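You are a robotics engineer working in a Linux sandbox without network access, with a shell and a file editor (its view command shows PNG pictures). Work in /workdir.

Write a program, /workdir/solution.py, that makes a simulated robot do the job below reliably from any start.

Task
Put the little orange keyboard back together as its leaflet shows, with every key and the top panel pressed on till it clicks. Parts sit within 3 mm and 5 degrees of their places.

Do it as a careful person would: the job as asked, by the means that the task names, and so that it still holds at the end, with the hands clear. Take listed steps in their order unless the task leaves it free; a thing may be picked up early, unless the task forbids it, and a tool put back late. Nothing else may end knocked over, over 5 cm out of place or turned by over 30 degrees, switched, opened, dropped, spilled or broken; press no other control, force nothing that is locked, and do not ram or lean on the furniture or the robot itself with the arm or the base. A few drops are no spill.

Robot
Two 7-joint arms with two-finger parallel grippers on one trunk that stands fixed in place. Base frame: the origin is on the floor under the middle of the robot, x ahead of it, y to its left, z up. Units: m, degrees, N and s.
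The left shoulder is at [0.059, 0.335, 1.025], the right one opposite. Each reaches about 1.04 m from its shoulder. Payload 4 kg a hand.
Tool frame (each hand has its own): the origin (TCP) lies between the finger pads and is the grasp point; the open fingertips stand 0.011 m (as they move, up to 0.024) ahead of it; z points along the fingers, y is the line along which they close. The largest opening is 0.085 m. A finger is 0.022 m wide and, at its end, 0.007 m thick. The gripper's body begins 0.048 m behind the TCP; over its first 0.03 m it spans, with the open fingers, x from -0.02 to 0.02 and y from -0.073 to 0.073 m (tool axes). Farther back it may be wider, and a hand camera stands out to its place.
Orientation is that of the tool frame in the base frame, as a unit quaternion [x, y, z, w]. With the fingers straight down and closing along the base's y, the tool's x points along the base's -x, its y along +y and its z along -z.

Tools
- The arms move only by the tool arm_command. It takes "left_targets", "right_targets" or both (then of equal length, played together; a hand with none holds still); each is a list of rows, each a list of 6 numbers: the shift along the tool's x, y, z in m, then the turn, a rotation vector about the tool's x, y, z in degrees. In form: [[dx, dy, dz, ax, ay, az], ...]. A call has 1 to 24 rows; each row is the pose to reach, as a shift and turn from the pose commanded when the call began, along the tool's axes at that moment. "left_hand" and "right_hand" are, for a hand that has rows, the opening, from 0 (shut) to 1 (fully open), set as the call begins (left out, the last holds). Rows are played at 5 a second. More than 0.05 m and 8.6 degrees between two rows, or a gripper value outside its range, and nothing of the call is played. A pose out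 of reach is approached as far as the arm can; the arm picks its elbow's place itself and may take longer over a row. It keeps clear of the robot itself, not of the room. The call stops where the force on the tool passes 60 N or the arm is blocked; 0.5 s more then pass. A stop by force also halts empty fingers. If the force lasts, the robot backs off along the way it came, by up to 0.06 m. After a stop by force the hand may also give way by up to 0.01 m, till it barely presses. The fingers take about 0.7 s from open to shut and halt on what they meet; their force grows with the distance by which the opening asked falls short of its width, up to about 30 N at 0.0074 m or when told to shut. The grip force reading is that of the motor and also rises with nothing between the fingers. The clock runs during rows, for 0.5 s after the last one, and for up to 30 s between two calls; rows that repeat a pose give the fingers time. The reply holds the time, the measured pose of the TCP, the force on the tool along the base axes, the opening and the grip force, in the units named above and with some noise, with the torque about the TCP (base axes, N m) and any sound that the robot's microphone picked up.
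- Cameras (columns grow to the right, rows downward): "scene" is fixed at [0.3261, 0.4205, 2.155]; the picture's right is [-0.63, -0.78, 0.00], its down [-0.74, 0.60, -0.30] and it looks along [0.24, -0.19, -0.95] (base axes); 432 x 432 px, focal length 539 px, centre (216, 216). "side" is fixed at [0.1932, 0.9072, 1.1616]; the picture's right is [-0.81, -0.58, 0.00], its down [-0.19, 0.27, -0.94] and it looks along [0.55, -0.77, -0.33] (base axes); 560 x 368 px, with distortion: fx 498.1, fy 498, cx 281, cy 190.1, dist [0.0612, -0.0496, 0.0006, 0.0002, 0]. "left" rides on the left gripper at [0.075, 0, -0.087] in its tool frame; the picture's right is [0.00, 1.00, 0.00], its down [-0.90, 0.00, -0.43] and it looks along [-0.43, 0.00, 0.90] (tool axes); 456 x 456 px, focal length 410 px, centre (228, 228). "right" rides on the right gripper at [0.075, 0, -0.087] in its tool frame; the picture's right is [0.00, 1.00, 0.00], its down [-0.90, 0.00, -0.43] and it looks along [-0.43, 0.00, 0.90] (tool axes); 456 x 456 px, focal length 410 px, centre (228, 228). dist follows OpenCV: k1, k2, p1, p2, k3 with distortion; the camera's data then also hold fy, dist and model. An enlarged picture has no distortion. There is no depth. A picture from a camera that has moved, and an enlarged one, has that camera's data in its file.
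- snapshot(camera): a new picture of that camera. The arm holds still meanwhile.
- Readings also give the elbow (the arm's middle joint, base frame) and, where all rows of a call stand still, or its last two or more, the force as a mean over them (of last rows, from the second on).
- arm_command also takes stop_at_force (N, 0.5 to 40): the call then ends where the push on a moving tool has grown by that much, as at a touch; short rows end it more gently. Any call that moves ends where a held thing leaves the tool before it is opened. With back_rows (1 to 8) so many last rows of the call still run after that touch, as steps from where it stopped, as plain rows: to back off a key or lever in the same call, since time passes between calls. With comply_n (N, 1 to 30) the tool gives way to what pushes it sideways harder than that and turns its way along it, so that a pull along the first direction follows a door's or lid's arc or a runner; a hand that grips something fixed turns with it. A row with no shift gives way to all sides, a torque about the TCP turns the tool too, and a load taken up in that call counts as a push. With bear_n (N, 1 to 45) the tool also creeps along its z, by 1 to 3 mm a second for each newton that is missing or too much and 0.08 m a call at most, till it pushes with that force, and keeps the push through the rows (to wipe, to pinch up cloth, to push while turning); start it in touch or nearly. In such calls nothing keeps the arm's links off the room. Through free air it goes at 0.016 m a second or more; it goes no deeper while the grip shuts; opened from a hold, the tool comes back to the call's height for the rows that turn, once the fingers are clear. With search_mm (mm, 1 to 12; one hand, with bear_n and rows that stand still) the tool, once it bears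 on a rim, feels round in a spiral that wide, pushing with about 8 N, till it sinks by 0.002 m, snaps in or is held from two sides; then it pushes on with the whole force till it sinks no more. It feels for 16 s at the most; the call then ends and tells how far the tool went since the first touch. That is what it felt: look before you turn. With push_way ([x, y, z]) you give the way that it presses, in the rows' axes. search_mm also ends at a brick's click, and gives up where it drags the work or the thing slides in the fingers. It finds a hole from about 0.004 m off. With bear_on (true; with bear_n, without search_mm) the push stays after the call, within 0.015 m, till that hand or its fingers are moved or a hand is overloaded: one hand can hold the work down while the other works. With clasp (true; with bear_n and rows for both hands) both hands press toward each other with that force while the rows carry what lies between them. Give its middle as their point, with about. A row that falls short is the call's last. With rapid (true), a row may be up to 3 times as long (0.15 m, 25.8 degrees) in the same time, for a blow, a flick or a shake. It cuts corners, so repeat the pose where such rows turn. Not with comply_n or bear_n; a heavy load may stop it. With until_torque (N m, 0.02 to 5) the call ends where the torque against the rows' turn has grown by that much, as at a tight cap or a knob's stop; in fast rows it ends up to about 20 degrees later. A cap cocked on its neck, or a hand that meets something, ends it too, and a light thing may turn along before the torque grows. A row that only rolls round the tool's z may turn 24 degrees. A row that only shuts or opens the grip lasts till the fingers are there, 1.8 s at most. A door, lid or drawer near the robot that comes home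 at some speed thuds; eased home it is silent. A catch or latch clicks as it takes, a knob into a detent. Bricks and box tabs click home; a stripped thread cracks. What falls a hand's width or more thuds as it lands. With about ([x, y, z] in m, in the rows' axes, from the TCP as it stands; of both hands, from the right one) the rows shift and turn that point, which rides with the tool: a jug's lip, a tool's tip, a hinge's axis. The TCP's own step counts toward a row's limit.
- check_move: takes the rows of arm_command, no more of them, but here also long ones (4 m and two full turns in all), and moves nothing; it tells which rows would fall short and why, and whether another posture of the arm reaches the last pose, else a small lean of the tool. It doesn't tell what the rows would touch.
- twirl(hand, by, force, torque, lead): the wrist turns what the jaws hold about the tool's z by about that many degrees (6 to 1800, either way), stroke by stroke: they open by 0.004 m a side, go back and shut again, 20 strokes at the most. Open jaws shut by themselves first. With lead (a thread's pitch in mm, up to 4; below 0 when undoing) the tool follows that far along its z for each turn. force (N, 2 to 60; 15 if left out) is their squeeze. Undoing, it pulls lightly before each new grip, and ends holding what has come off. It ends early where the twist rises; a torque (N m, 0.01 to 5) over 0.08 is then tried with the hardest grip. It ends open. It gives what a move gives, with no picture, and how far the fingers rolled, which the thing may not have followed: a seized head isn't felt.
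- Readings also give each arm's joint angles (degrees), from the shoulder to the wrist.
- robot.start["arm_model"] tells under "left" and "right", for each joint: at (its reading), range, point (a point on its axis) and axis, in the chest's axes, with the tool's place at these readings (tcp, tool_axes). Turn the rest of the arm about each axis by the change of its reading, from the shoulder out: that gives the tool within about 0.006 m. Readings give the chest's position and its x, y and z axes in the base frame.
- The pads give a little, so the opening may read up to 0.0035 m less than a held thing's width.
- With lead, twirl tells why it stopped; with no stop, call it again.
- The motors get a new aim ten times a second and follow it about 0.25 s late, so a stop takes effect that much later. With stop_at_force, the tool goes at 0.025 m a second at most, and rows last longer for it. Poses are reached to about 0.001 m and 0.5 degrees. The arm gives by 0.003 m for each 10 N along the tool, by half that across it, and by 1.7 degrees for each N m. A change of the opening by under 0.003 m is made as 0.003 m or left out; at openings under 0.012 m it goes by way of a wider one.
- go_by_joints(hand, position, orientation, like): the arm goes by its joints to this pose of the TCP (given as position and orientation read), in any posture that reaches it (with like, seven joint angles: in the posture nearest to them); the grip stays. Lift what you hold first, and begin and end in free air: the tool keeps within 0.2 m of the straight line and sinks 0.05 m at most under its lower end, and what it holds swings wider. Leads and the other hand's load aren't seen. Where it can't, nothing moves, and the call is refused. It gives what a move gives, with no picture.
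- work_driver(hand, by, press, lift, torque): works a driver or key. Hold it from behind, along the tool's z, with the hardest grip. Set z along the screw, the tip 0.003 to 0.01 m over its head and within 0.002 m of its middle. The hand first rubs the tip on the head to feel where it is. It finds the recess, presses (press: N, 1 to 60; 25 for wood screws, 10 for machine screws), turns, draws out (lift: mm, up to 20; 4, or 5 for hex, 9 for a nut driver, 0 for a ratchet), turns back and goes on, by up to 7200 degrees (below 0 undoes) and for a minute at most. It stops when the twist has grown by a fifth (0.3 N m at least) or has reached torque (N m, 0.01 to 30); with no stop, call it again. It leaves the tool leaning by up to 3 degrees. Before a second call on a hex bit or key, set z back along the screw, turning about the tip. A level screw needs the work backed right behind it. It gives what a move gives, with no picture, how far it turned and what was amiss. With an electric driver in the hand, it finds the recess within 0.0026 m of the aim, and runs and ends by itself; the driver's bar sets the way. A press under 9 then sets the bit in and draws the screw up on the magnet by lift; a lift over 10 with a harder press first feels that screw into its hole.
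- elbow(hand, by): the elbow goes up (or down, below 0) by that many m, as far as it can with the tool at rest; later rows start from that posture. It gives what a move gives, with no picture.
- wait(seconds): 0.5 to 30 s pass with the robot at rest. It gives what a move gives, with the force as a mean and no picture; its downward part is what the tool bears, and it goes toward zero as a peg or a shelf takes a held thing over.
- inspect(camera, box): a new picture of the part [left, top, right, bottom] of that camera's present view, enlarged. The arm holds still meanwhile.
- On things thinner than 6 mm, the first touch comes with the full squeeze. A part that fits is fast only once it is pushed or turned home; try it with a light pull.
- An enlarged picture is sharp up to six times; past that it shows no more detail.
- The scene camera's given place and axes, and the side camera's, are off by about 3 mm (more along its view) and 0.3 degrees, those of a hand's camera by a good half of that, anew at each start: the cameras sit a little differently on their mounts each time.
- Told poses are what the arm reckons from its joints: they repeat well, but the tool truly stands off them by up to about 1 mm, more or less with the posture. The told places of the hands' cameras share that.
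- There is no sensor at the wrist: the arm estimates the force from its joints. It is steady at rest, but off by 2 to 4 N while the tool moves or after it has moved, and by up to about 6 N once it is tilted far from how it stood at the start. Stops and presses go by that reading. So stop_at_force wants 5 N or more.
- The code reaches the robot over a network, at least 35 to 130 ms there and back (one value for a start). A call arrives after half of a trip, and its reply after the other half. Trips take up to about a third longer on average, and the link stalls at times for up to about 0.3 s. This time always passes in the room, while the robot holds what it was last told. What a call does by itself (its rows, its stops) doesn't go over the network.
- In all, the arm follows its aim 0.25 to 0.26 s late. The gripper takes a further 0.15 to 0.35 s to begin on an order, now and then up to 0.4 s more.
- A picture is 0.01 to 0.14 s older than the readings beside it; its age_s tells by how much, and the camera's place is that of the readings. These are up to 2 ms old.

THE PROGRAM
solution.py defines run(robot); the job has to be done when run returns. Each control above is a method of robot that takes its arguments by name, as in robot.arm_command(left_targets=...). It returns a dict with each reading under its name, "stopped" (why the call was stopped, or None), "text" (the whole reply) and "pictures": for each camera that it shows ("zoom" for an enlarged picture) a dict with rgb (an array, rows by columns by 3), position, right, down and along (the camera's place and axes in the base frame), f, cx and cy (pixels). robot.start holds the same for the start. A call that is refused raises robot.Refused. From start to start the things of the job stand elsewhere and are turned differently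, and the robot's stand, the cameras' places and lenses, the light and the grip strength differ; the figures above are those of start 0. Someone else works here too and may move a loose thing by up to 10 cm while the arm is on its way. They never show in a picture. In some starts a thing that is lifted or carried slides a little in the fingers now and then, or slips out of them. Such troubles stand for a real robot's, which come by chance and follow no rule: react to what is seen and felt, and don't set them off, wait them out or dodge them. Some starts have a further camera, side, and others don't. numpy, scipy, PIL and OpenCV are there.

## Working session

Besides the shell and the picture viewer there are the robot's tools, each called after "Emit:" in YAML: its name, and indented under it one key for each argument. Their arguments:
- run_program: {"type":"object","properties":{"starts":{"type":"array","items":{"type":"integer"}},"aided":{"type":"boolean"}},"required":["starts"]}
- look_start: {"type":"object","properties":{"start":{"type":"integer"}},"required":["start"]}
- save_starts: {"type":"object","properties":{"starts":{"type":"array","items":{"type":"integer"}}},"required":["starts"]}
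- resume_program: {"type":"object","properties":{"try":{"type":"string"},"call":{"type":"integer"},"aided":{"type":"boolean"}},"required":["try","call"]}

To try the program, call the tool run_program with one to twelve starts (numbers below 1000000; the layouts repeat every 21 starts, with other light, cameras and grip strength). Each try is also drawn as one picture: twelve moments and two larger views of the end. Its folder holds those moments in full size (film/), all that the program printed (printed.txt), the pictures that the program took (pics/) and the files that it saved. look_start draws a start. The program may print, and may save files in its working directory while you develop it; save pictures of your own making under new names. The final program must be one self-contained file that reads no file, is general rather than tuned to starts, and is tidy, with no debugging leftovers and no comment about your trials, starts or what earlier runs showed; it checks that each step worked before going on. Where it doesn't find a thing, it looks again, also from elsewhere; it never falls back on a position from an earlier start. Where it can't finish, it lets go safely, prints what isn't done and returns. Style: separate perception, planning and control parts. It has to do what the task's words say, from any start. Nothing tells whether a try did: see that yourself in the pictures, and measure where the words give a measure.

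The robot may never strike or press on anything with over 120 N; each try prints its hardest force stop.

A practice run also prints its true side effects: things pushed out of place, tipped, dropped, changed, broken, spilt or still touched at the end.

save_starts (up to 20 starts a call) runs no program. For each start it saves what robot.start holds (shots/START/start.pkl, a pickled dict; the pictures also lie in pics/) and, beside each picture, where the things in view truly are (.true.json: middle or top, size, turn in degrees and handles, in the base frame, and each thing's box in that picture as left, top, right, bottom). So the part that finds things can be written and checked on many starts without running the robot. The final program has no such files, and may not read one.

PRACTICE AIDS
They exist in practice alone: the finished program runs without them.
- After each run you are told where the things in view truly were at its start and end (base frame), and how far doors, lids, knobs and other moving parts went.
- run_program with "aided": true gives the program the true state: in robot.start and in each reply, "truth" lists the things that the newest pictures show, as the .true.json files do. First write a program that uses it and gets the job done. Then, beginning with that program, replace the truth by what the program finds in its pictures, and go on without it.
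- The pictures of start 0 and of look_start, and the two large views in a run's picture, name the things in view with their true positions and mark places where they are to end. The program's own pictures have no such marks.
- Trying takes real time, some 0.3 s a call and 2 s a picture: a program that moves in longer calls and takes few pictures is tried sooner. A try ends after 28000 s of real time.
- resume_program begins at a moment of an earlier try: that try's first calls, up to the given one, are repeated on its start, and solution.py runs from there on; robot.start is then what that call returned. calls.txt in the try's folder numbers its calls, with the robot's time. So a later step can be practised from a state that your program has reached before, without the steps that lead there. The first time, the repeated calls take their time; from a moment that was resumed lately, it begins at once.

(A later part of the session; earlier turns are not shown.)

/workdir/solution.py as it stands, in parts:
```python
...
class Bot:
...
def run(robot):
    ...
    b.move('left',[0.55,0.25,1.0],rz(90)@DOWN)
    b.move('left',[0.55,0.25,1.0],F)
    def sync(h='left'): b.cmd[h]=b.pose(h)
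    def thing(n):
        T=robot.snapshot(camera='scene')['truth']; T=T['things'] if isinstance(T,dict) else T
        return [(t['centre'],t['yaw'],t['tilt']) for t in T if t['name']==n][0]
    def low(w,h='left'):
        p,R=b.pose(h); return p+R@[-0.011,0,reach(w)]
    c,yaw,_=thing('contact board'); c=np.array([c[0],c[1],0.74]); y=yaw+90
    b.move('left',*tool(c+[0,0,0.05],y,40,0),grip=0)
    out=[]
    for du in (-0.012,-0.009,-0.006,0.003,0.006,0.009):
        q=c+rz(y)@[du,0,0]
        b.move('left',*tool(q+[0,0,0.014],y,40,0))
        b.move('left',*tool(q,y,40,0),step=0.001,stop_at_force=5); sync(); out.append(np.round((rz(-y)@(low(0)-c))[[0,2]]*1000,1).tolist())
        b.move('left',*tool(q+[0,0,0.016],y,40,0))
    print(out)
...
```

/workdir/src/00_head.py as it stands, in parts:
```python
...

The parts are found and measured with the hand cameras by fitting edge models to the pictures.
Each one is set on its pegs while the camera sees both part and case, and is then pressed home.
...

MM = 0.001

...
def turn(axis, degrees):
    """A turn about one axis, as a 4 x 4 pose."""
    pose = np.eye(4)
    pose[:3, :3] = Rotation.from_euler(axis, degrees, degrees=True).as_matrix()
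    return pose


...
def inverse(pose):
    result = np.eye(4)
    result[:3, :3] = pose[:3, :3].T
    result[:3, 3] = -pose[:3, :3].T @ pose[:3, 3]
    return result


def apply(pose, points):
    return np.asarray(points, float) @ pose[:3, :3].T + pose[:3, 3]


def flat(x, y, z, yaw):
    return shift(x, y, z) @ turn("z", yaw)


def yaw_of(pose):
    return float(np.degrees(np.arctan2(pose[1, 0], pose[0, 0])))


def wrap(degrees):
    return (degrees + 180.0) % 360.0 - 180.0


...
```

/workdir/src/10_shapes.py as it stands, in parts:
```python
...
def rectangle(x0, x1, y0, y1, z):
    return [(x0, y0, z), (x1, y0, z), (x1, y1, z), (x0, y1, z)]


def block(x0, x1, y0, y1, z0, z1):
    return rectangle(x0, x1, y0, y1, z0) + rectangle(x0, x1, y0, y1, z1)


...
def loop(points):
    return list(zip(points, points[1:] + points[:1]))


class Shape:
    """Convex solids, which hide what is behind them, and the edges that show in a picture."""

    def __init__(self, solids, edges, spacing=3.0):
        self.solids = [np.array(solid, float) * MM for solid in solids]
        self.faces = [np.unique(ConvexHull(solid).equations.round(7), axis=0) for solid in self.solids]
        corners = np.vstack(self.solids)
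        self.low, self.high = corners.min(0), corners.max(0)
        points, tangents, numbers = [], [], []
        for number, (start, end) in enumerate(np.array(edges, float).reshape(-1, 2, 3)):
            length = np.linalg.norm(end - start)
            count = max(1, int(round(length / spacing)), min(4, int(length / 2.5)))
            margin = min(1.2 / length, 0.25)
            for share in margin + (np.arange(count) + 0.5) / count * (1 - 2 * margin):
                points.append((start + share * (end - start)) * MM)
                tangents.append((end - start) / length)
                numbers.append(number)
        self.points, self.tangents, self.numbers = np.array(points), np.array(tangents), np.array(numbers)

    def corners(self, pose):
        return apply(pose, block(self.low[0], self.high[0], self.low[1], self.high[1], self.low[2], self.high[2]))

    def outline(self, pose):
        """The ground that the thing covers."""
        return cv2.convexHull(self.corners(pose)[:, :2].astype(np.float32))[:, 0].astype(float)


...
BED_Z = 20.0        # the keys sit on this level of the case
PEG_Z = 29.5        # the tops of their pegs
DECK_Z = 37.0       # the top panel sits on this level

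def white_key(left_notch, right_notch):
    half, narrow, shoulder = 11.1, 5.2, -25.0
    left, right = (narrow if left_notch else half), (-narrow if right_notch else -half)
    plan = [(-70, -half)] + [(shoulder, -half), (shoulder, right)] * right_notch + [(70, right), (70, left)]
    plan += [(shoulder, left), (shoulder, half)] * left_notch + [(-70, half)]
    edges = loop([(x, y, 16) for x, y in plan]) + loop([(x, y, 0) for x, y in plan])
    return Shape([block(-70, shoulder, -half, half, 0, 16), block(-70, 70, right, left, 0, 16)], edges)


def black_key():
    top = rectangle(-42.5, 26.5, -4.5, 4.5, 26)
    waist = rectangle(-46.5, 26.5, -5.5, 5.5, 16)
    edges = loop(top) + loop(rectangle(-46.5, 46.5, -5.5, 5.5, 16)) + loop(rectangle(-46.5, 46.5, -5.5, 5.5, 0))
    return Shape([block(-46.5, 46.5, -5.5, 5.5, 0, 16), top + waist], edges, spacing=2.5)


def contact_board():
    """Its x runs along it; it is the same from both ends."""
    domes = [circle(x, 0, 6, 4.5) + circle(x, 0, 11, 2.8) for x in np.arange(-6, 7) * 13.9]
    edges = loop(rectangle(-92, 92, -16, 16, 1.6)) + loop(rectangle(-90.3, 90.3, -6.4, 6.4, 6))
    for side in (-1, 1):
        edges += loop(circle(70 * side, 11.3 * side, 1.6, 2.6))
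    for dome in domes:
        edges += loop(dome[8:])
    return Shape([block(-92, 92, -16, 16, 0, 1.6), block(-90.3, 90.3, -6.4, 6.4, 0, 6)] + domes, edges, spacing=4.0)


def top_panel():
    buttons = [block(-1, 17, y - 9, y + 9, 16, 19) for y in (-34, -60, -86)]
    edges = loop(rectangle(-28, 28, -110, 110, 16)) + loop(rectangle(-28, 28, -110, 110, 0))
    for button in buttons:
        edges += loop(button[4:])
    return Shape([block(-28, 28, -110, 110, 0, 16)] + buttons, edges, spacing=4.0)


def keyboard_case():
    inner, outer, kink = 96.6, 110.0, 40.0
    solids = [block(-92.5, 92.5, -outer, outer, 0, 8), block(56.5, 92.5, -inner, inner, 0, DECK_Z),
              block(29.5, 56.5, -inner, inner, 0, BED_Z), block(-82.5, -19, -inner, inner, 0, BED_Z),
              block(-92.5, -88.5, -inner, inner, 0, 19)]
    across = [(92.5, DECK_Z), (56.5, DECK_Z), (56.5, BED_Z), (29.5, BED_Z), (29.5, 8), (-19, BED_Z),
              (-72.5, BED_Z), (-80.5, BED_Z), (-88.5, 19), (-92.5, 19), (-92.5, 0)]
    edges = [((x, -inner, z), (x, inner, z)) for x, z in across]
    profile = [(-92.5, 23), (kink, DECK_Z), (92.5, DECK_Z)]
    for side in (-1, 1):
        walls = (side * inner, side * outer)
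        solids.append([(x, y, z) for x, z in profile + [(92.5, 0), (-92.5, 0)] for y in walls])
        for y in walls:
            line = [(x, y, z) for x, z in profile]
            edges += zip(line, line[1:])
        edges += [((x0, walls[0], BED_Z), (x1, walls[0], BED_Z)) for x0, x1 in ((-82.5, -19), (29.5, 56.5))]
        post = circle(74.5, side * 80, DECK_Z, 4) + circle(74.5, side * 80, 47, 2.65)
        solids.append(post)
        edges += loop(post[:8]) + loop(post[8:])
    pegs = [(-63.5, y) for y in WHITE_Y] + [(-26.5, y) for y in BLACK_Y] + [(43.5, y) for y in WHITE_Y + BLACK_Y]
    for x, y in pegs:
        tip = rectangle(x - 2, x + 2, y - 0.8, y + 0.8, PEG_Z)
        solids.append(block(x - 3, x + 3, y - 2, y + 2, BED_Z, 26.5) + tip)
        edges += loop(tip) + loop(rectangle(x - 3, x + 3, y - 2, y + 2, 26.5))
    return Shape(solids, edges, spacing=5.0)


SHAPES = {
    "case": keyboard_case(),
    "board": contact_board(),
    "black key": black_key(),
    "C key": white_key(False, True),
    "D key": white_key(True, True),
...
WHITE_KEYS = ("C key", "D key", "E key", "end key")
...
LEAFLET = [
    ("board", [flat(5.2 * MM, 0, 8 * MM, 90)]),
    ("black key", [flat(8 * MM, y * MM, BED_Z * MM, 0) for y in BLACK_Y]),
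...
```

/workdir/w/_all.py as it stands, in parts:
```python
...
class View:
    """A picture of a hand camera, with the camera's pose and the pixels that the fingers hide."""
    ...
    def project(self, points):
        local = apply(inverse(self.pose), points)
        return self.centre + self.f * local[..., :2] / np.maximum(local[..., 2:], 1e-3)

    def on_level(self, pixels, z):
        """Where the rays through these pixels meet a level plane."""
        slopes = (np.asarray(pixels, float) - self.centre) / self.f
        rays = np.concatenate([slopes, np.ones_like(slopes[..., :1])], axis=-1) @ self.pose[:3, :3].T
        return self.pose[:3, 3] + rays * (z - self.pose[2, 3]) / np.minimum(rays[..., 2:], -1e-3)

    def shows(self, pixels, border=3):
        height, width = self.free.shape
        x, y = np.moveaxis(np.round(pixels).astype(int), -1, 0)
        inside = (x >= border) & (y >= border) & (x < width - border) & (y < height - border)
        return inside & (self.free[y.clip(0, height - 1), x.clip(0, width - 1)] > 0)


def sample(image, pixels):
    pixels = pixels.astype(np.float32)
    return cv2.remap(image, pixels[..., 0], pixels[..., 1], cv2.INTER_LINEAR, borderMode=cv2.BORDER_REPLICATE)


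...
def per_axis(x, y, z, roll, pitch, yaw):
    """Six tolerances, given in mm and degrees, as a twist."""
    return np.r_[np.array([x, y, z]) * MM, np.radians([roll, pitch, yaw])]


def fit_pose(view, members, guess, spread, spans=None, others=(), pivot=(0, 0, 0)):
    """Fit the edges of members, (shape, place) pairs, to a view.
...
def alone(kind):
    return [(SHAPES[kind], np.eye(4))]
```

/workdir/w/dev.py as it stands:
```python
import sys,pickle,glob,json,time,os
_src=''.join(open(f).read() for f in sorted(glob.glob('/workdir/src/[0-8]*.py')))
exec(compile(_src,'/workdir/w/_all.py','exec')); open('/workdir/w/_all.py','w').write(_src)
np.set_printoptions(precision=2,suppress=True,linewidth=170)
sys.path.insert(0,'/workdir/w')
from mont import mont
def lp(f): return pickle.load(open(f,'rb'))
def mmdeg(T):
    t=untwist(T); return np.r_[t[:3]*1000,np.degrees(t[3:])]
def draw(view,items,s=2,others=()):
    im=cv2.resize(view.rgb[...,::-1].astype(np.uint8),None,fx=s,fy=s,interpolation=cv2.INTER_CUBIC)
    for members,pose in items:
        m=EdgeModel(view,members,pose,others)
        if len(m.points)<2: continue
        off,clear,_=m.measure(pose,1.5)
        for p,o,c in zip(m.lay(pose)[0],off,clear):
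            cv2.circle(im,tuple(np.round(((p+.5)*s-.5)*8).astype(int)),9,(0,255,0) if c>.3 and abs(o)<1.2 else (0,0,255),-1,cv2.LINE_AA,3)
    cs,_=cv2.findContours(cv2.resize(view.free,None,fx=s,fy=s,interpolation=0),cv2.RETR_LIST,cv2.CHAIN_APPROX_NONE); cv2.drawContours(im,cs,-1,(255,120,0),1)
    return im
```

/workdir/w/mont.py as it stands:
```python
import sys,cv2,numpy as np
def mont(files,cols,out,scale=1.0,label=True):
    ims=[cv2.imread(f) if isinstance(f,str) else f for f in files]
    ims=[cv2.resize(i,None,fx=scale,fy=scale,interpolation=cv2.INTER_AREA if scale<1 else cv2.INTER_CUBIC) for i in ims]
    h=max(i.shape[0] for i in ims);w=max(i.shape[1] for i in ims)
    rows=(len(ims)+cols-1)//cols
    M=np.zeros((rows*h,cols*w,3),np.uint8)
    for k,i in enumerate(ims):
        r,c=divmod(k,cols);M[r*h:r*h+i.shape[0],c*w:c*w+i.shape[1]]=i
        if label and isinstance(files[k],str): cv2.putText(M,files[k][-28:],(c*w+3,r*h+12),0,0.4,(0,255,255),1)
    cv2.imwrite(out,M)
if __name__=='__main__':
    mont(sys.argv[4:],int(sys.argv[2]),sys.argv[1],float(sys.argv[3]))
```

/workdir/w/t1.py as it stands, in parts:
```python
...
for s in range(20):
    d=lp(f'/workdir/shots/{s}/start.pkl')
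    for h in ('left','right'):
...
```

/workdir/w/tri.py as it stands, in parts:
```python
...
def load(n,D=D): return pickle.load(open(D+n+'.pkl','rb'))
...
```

```bash
cd /workdir; python3 - <<'E'
import re
s=open('src/10_shapes.py').read()
s=s.replace('''    """Convex solids, which hide what is behind them, and the edges that show in a picture."""

    def __init__(self, solids, edges, spacing=3.0):
''','''    """Convex solids, which hide what is behind them, and the edges that show in a picture.

    patches are the outlines of what shows from above in the thing's own colour.
    """

    def __init__(self, solids, edges, colour, patches, spacing=3.0):
        self.colour, self.patches = colour, [np.array(patch, float) * MM for patch in patches]
''')
s=s.replace('''    edges = loop([(x, y, 16) for x, y in plan]) + loop([(x, y, 0) for x, y in plan])
    return Shape([block(-70, shoulder, -half, half, 0, 16), block(-70, 70, right, left, 0, 16)], edges)''','''    top = [(x, y, 16) for x, y in plan]
    solids = [block(-70, shoulder, -half, half, 0, 16), block(-70, 70, right, left, 0, 16)]
    return Shape(solids, loop(top) + loop([(x, y, 0) for x, y in plan]), "white", [top])''')
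s=s.replace('''    edges = loop(top) + loop(rectangle(-46.5, 46.5, -5.5, 5.5, 16)) + loop(rectangle(-46.5, 46.5, -5.5, 5.5, 0))
    return Shape([block(-46.5, 46.5, -5.5, 5.5, 0, 16), top + waist], edges, spacing=2.5)''','''    body = block(-46.5, 46.5, -5.5, 5.5, 0, 16)
    return Shape([body, top + waist], loop(top) + loop(body[4:]) + loop(body[:4]), "black", [body[4:]], spacing=2.5)''')
s=s.replace('''    edges = loop(rectangle(-92, 92, -16, 16, 1.6)) + loop(rectangle(-90.3, 90.3, -6.4, 6.4, 6))
''','''    plate, strip = block(-92, 92, -16, 16, 0, 1.6), block(-90.3, 90.3, -6.4, 6.4, 0, 6)
    edges = loop(plate[4:]) + loop(strip[4:])
''')
s=s.replace('''    return Shape([block(-92, 92, -16, 16, 0, 1.6), block(-90.3, 90.3, -6.4, 6.4, 0, 6)] + domes, edges, spacing=4.0)''','''    margins = [rectangle(-92, 92, 7 * side, 16 * side, 1.6) for side in (-1, 1)]
    return Shape([plate, strip] + domes, edges, "green", margins, spacing=4.0)''')
s=s.replace('''    edges = loop(rectangle(-28, 28, -110, 110, 16)) + loop(rectangle(-28, 28, -110, 110, 0))
''','''    body = block(-28, 28, -110, 110, 0, 16)
    edges = loop(body[4:]) + loop(body[:4])
''')
s=s.replace('''    return Shape([block(-28, 28, -110, 110, 0, 16)] + buttons, edges, spacing=4.0)''','''    return Shape([body] + buttons, edges, "orange", [body[4:]], spacing=4.0)''')
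s=s.replace('''    return Shape(solids, edges, spacing=5.0)''','''    frame = [rectangle(56.5, 92.5, -outer, outer, 32), rectangle(-92.5, -87, -outer, outer, 32)]
    frame += [rectangle(-92.5, 92.5, side * inner, side * outer, 32) for side in (-1, 1)]
    return Shape(solids, edges, "orange", frame, spacing=5.0)''')
s=s.replace("96.6, 110.0, 40.0","96.5, 110.0, 35.0").replace("-outer, outer, 0, 8)","-outer, outer, 0, 9)").replace("(29.5, 8)","(29.5, 9)").replace("(-72.5, BED_Z), (-80.5, BED_Z), (-88.5, 19), (-92.5, 19)","(-72, BED_Z), (-80.5, BED_Z), (-92.5, BED_Z)").replace("block(-92.5, -88.5, -inner, inner, 0, 19)","block(-92.5, -87.5, -inner, inner, 0, BED_Z)").replace("flat(5.2 * MM, 0, 8 * MM, 90)","flat(5.2 * MM, 0, 9 * MM, 90)")
open('src/10_shapes.py','w').write(s)
E
cat > src/30_detect.py <<'E'

def colour_masks(view, table_z):
    """The pixels of each colour of thing, and of the bare table, judged against the table's own colour."""
    rows, columns = np.indices(view.free.shape)
    ground = view.on_level(np.stack([columns, rows], axis=-1), table_z)
    rgb = cv2.GaussianBlur(view.rgb, (0, 0), 0.9) + 4
    greenish = (view.free > 0) & (rgb[..., 1] > np.maximum(rgb[..., 0], rgb[..., 2]) * 0.97)
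    near = np.linalg.norm(ground[..., :2] - WORK_MIDDLE, axis=-1) < 0.6
    mat = np.median(rgb[greenish & near] if (greenish & near).sum() > 500 else rgb.reshape(-1, 3), axis=0)
    level = np.log(rgb / mat)
    red, blue, light = level[..., 0] - level[..., 1], level[..., 2] - level[..., 1], level.mean(2)
    bare = ((red < 0.07) & (blue > -0.15) & (np.abs(light + 0.2) < 0.65) & (view.free > 0)).astype(np.float32)
    around = cv2.GaussianBlur(light * bare, (0, 0), 18) / (cv2.GaussianBlur(bare, (0, 0), 18) + 0.02)
    light -= around
    orange = (red > 0.45) & (blue < -0.1)
    white = (light > 0.33) & ~orange
    green = (red + blue < -0.36) & (blue < -0.08) & (light > -0.9)
    black = ((light < -0.6) | (red > 0.09)) & ~orange & ~green & (light < 0.55)
    return {"orange": orange, "white": white, "green": green, "black": black,
            "bare": ~(orange | white | green | black)}


class Plan:
    """A view laid out flat on a level, as a map whose rows run along x and columns along y."""

    CELL = 2 * MM
    SIZE = 340

    def __init__(self, view, z):
        self.origin = view.on_level(view.centre, z)[:2] - self.CELL * (self.SIZE - 1) / 2
        cells = np.moveaxis(np.indices((self.SIZE, self.SIZE)), 0, -1)
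        self.pixels = view.project(np.dstack([self.origin + cells * self.CELL, np.full(cells.shape[:2], z)]))
        self.seen = view.shows(self.pixels)

    def lay_out(self, mask):
        return sample(mask.astype(np.float32), self.pixels) * self.seen

    def fill(self, outline):
        mask = np.zeros((self.SIZE, self.SIZE), np.uint8)
        corners = (np.asarray(outline)[:, :2] - self.origin)[:, ::-1] / self.CELL
        return cv2.fillPoly(mask, [(corners * 16).round().astype(np.int32)], 1, shift=4) > 0


def stencil(shape, yaw):
    """Weights that add up to 1 on the shape's colour patches and take off for that colour around them."""
    radius = int(max(np.linalg.norm(patch[:, :2], axis=1).max() for patch in shape.patches) / Plan.CELL) + 5
    fine = np.zeros((4 * (2 * radius + 1),) * 2, np.uint8)
    for patch in shape.patches:
        corners = apply(turn("z", yaw), patch)[:, 1::-1] / Plan.CELL * 4 + len(fine) / 2 - 0.5
        cv2.fillPoly(fine, [corners.round().astype(np.int32)], 1)
    rim = cv2.dilate(fine, cv2.getStructuringElement(cv2.MORPH_ELLIPSE, (29, 29))) - fine
    weights = fine / fine.sum() - 0.7 * rim / rim.sum()
    return 16 * cv2.resize(weights.astype(np.float32), None, fx=0.25, fy=0.25, interpolation=cv2.INTER_AREA)


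def proposals(plan, mask, shape, table_z, most):
    """Poses on the table at which the mask looks like the shape from above, the best first."""
    laid = plan.lay_out(mask)
    if laid.sum() < 50:
        return
    yaws = np.arange(-180, 180, 4)
    scores = np.array([cv2.filter2D(laid, -1, stencil(shape, yaw), borderType=cv2.BORDER_CONSTANT) for yaw in yaws])
    best, best_yaw = scores.max(0), yaws[scores.argmax(0)]
    for _ in range(most):
        cell = np.unravel_index(best.argmax(), best.shape)
        if best[cell] < 0.38:
            return
        pose = flat(*(plan.origin + np.array(cell) * plan.CELL), table_z, best_yaw[cell])
        best[plan.fill(apply(pose, rectangle(-0.04, 0.04, -0.011, 0.011, 0)))] = 0
        yield pose


class Thing:
    """A thing of a known kind, where it was last seen, and how well."""

    def __init__(self, kind, fit):
        self.kind, self.shape = kind, SHAPES[kind]
        self.pose, self.quality = fit.pose, fit.support * fit.share_shown

    def outline(self):
        return self.shape.outline(self.pose)

    def covers(self, point, margin=0.0):
        local = apply(inverse(self.pose), point)
        return bool(np.all((local[:2] > self.shape.low[:2] - margin) & (local[:2] < self.shape.high[:2] + margin)))


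ON_TABLE = per_axis(10, 10, 1.5, 0.25, 0.25, 5)
ENOUGH_SUPPORT = 0.55


def identify(view, kinds, guess, spans):
    """Which of these kinds, lying either way round near the guess, fits the view best."""
    fits = [(kind, fit_pose(view, alone(kind), guess @ turn("z", about), ON_TABLE, spans))
            for kind in kinds for about in (0, 180)[:1 if kind in ("board", "end key") else 2]]
    return max(fits, key=lambda item: item[1].support)


def detect(view, table_z, wanted, known=()):
    """The things of the wanted kinds that lie on the table in this view, outside the known things."""
    masks = colour_masks(view, table_z)
    found = []
    groups = ((("case",), 2), (("panel",), 3), (WHITE_KEYS, 12), (("board",), 2), (("black key",), 14))
    for kinds, most in groups:
        if not set(kinds) & set(wanted):
            continue
        shape = SHAPES[kinds[0]]
        mask = masks[shape.colour] & (view.free > 0)
        for thing in list(known) + found:
            mask &= ~silhouette(view, thing.shape, thing.pose)
        plan = Plan(view, table_z + shape.patches[0][0, 2])
        for guess in proposals(plan, mask, shape, table_z, most):
            kind, fit = identify(view, kinds, guess, per_axis(14, 8, 0, 0, 0, 4))
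            middle = fit.pose[:3, 3]
            taken = any(thing.covers(middle, 3 * MM) for thing in list(known) + found)
            if fit.support > ENOUGH_SUPPORT and not taken and colour_share(view, mask, SHAPES[kind], fit.pose) > 0.55:
                found.append(Thing(kind, fit))
    return found


def silhouette(view, shape, pose):
    mask = np.zeros(view.free.shape, np.uint8)
    cv2.fillConvexPoly(mask, cv2.convexHull(view.project(shape.corners(pose)).round().astype(np.int32)), 1)
    return cv2.dilate(mask, np.ones((5, 5), np.uint8)) > 0


def colour_share(view, mask, shape, pose):
    """How much of the shape's colour patches the mask covers; what is out of view counts as half."""
    patches = np.zeros(view.free.shape, np.uint8)
    area = 0.0
    for patch in shape.patches:
        pixels = view.project(apply(pose, patch))
        cv2.fillPoly(patches, [pixels.round().astype(np.int32)], 1)
        area += cv2.contourArea(pixels.astype(np.float32))
    shown = (patches & view.free).sum()
    return (patches & mask).sum() / max(shown + 0.5 * max(area - shown, 0), 1)

E
sed -i 's/^MM = 0.001$/MM = 0.001\nWORK_MIDDLE = np.array([0.75, 0.08])     # about the middle of the table in front of the robot/' src/00_head.py
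cat > w/t3.py <<'E'
from dev import *
NM={'keyboard case':'case','contact board':'board','black key':'black key','white key':'white','top panel':'panel'}
ims=[];tot=0;miss=0;fp=0;E=[]
for s in map(int,sys.argv[1:]):
    d=lp(f'/workdir/shots/{s}/start.pkl')
    for h in ('left','right'):
        v=View(d['pictures'][h],0.085); t=time.time()
        T=json.load(open(f'/workdir/shots/{s}/pics/000_{h}.true.json'))['things']
        F=detect(v,0.74,SHAPES); used=set(); msg=[]
        for x in T:
            k=NM[x['name']]; P=flat(*x['centre'][:2],0.74,x['yaw']+(180 if k=='board' else 90))
            sh=SHAPES['end key' if k=='white' else k]; vis=v.shows(v.project(apply(P,sh.points))).mean()
            m=[f for f in F if np.linalg.norm(f.pose[:2,3]-P[:2,3])<0.008 and (f.kind==k or k=='white' and f.kind in WHITE_KEYS)]
            if m:
                used.add(id(m[0])); e=mmdeg(inverse(P)@m[0].pose); dy=wrap(yaw_of(m[0].pose)-yaw_of(P))
                if abs(dy)>3 and not (m[0].kind in('board','end key') and abs(dy)>177): msg.append(('YAW',k,round(dy),round(vis,2)))
                E.append(m[0].pose[:2,3]-P[:2,3])
            elif vis>0.8: msg.append(('MISS',k,round(vis,2))); miss+=1
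            tot+=vis>0.8
        for f in F:
            if id(f) not in used: msg.append(('FP',f.kind,f.pose[:2,3].round(2).tolist(),round(f.quality,2))); fp+=1
        if msg: print(s,h,str(msg).replace('np.float64','').replace('np.float32',''),'%.1fs'%(time.time()-t))
        if msg:
            im=draw(v,[(alone(f.kind),f.pose) for f in F],1); M=colour_masks(v,0.74); c=np.zeros_like(im)
            for k,col in dict(black=(255,0,255),orange=(0,128,255),white=(255,255,255),green=(0,255,0)).items(): c[M[k]]=col
            ims+=[im[100:],c[100:]]
print(tot,miss,fp,np.std(E,0)*1000)
if ims: mont(ims[:12],4,'a.png')
E
cd w; time python3 t3.py 0 1 2 3 4 5 6 7 8 9 10 11 12 13 14 15 16 17 18 19
```

```text
0 left [('FP', 'black key', [0.85, 0.33], (0.34))] 4.5s
0 right [('MISS', 'panel', (1.0)), ('FP', 'black key', [0.6, 0.02], (0.42)), ('FP', 'black key', [0.6, 0.09], (0.39))] 4.8s
1 left [('MISS', 'board', (0.83)), ('FP', 'E key', [0.91, 0.27], (0.41)), ('FP', 'black key', [0.82, 0.32], (0.42)), ('FP', 'black key', [0.83, 0.37], (0.41)), ('FP', 'black key', [0.93, 0.17], (0.34))] 4.6s
1 right [('FP', 'case', [0.9, -0.19], (0.1))] 4.8s
2 left [('MISS', 'board', (0.99)), ('FP', 'black key', [0.84, 0.32], (0.53)), ('FP', 'black key', [0.85, 0.38], (0.5))] 4.6s
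2 right [('MISS', 'panel', (1.0)), ('FP', 'black key', [0.41, -0.19], (0.46))] 5.6s
3 left [('MISS', 'board', (0.89)), ('FP', 'C key', [0.88, 0.2], (0.41)), ('FP', 'E key', [0.88, 0.07], (0.5))] 7.0s
3 right [('YAW', 'black key', -180, (1.0)), ('MISS', 'panel', (1.0)), ('FP', 'black key', [0.49, -0.38], (0.32))] 4.8s
4 left [('MISS', 'board', (0.81)), ('FP', 'black key', [0.84, 0.28], (0.47)), ('FP', 'black key', [0.84, 0.35], (0.41))] 4.8s
4 right [('MISS', 'panel', (0.92))] 4.9s
5 left [('MISS', 'board', (1.0)), ('MISS', 'white', (1.0)), ('FP', 'black key', [0.85, 0.29], (0.51)), ('FP', 'black key', [0.87, 0.21], (0.46))] 4.1s
5 right [('FP', 'case', [0.9, -0.21], (0.06))] 4.8s
6 left [('MISS', 'board', (1.0)), ('FP', 'black key', [0.82, 0.33], (0.47)), ('FP', 'black key', [0.81, 0.4], (0.45))] 5.5s
6 right [('MISS', 'panel', (1.0)), ('FP', 'black key', [0.6, 0.05], (0.61))] 5.2s
7 left [('MISS', 'board', (0.81)), ('FP', 'C key', [0.89, 0.2], (0.43)), ('FP', 'C key', [0.9, 0.12], (0.38)), ('FP', 'C key', [0.91, 0.25], (0.3)), ('FP', 'D key', [0.9, 0.04], (0.35)), ('FP', 'black key', [0.82, 0.33], (0.52)), ('FP', 'black key', [0.82, 0.27], (0.51))] 4.9s
7 right [('MISS', 'panel', (1.0)), ('FP', 'case', [0.87, -0.23], (0.18))] 5.5s
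8 left [('MISS', 'board', (1.0)), ('FP', 'black key', [0.89, 0.34], (0.5)), ('FP', 'black key', [0.87, 0.42], (0.49))] 5.5s
8 right [('FP', 'black key', [0.42, -0.13], (0.47))] 5.5s
9 left [('MISS', 'board', (0.82)), ('FP', 'black key', [0.83, 0.31], (0.51))] 5.5s
9 right [('MISS', 'panel', (1.0))] 4.9s
10 left [('MISS', 'board', (1.0)), ('FP', 'panel', [0.79, 0.1], (0.24)), ('FP', 'black key', [0.94, 0.18], (0.32)), ('FP', 'black key', [0.85, 0.33], (0.55)), ('FP', 'black key', [0.88, 0.26], (0.52)), ('FP', 'black key', [0.62, 0.14], (0.48)), ('FP', 'black key', [0.73, 0.13], (0.42)), ('FP', 'black key', [0.41, 0.09], (0.48))] 5.2s
10 right [('MISS', 'panel', (1.0))] 4.7s
11 left [('MISS', 'board', (1.0)), ('FP', 'E key', [0.93, 0.11], (0.28)), ('FP', 'D key', [0.92, 0.21], (0.39)), ('FP', 'D key', [0.92, 0.03], (0.27)), ('FP', 'black key', [0.85, 0.28], (0.51)), ('FP', 'black key', [0.85, 0.36], (0.53))] 4.9s
12 left [('MISS', 'board', (1.0)), ('FP', 'black key', [0.87, 0.32], (0.51)), ('FP', 'black key', [0.87, 0.39], (0.47)), ('FP', 'black key', [0.45, 0.21], (0.3)), ('FP', 'black key', [0.45, 0.28], (0.27)), ('FP', 'black key', [0.45, 0.33], (0.3))] 6.1s
12 right [('MISS', 'panel', (1.0))] 4.8s
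13 left [('MISS', 'board', (1.0)), ('MISS', 'black key', (1.0)), ('FP', 'panel', [0.78, 0.09], (0.23)), ('FP', 'black key', [0.85, 0.29], (0.52)), ('FP', 'black key', [0.84, 0.2], (0.52))] 6.2s
13 right [('MISS', 'black key', (0.86)), ('MISS', 'panel', (1.0)), ('FP', 'D key', [0.96, -0.04], (0.3))] 4.9s
14 left [('MISS', 'board', (1.0)), ('FP', 'panel', [0.79, 0.08], (0.24)), ('FP', 'E key', [0.93, 0.14], (0.51)), ('FP', 'end key', [0.92, 0.28], (0.54)), ('FP', 'D key', [0.91, 0.1], (0.46)), ('FP', 'black key', [0.82, 0.3], (0.53)), ('FP', 'black key', [0.84, 0.37], (0.52)), ('FP', 'black key', [0.62, 0.06], (0.43)), ('FP', 'black key', [0.62, 0.14], (0.46))] 5.2s
14 right [('YAW', 'panel', 180, (1.0))] 4.8s
15 left [('MISS', 'board', (1.0)), ('FP', 'black key', [0.82, 0.27], (0.52)), ('FP', 'black key', [0.82, 0.35], (0.51)), ('FP', 'black key', [0.65, 0.19], (0.49)), ('FP', 'black key', [0.59, 0.09], (0.37))] 5.8s
15 right [('MISS', 'panel', (1.0))] 4.9s
16 left [('MISS', 'board', (0.98)), ('FP', 'E key', [0.93, 0.07], (0.38)), ('FP', 'end key', [0.93, 0.14], (0.35)), ('FP', 'black key', [0.91, 0.3], (0.54)), ('FP', 'black key', [0.93, 0.39], (0.49))] 5.3s
16 right [('MISS', 'panel', (1.0))] 5.2s
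17 left [('MISS', 'board', (0.94)), ('FP', 'D key', [0.92, 0.08], (0.32)), ('FP', 'D key', [0.9, 0.03], (0.27)), ('FP', 'black key', [0.85, 0.39], (0.52)), ('FP', 'black key', [0.84, 0.33], (0.53)), ('FP', 'black key', [0.72, 0.14], (0.36)), ('FP', 'black key', [0.59, 0.14], (0.57)), ('FP', 'black key', [0.59, 0.07], (0.6))] 5.7s
17 right [('YAW', 'panel', -180, (0.96)), ('FP', 'black key', [0.6, 0.02], (0.45))] 4.8s
18 left [('MISS', 'board', (1.0)), ('FP', 'black key', [0.87, 0.25], (0.56)), ('FP', 'black key', [0.87, 0.32], (0.52))] 4.7s
18 right [('MISS', 'panel', (1.0)), ('FP', 'black key', [0.44, -0.02], (0.39))] 4.9s
19 right [('MISS', 'panel', (1.0))] 4.7s
200 35 81 [2.09 1.63]
real	3m27.457s
user	3m3.912s
sys	0m7.374s
```

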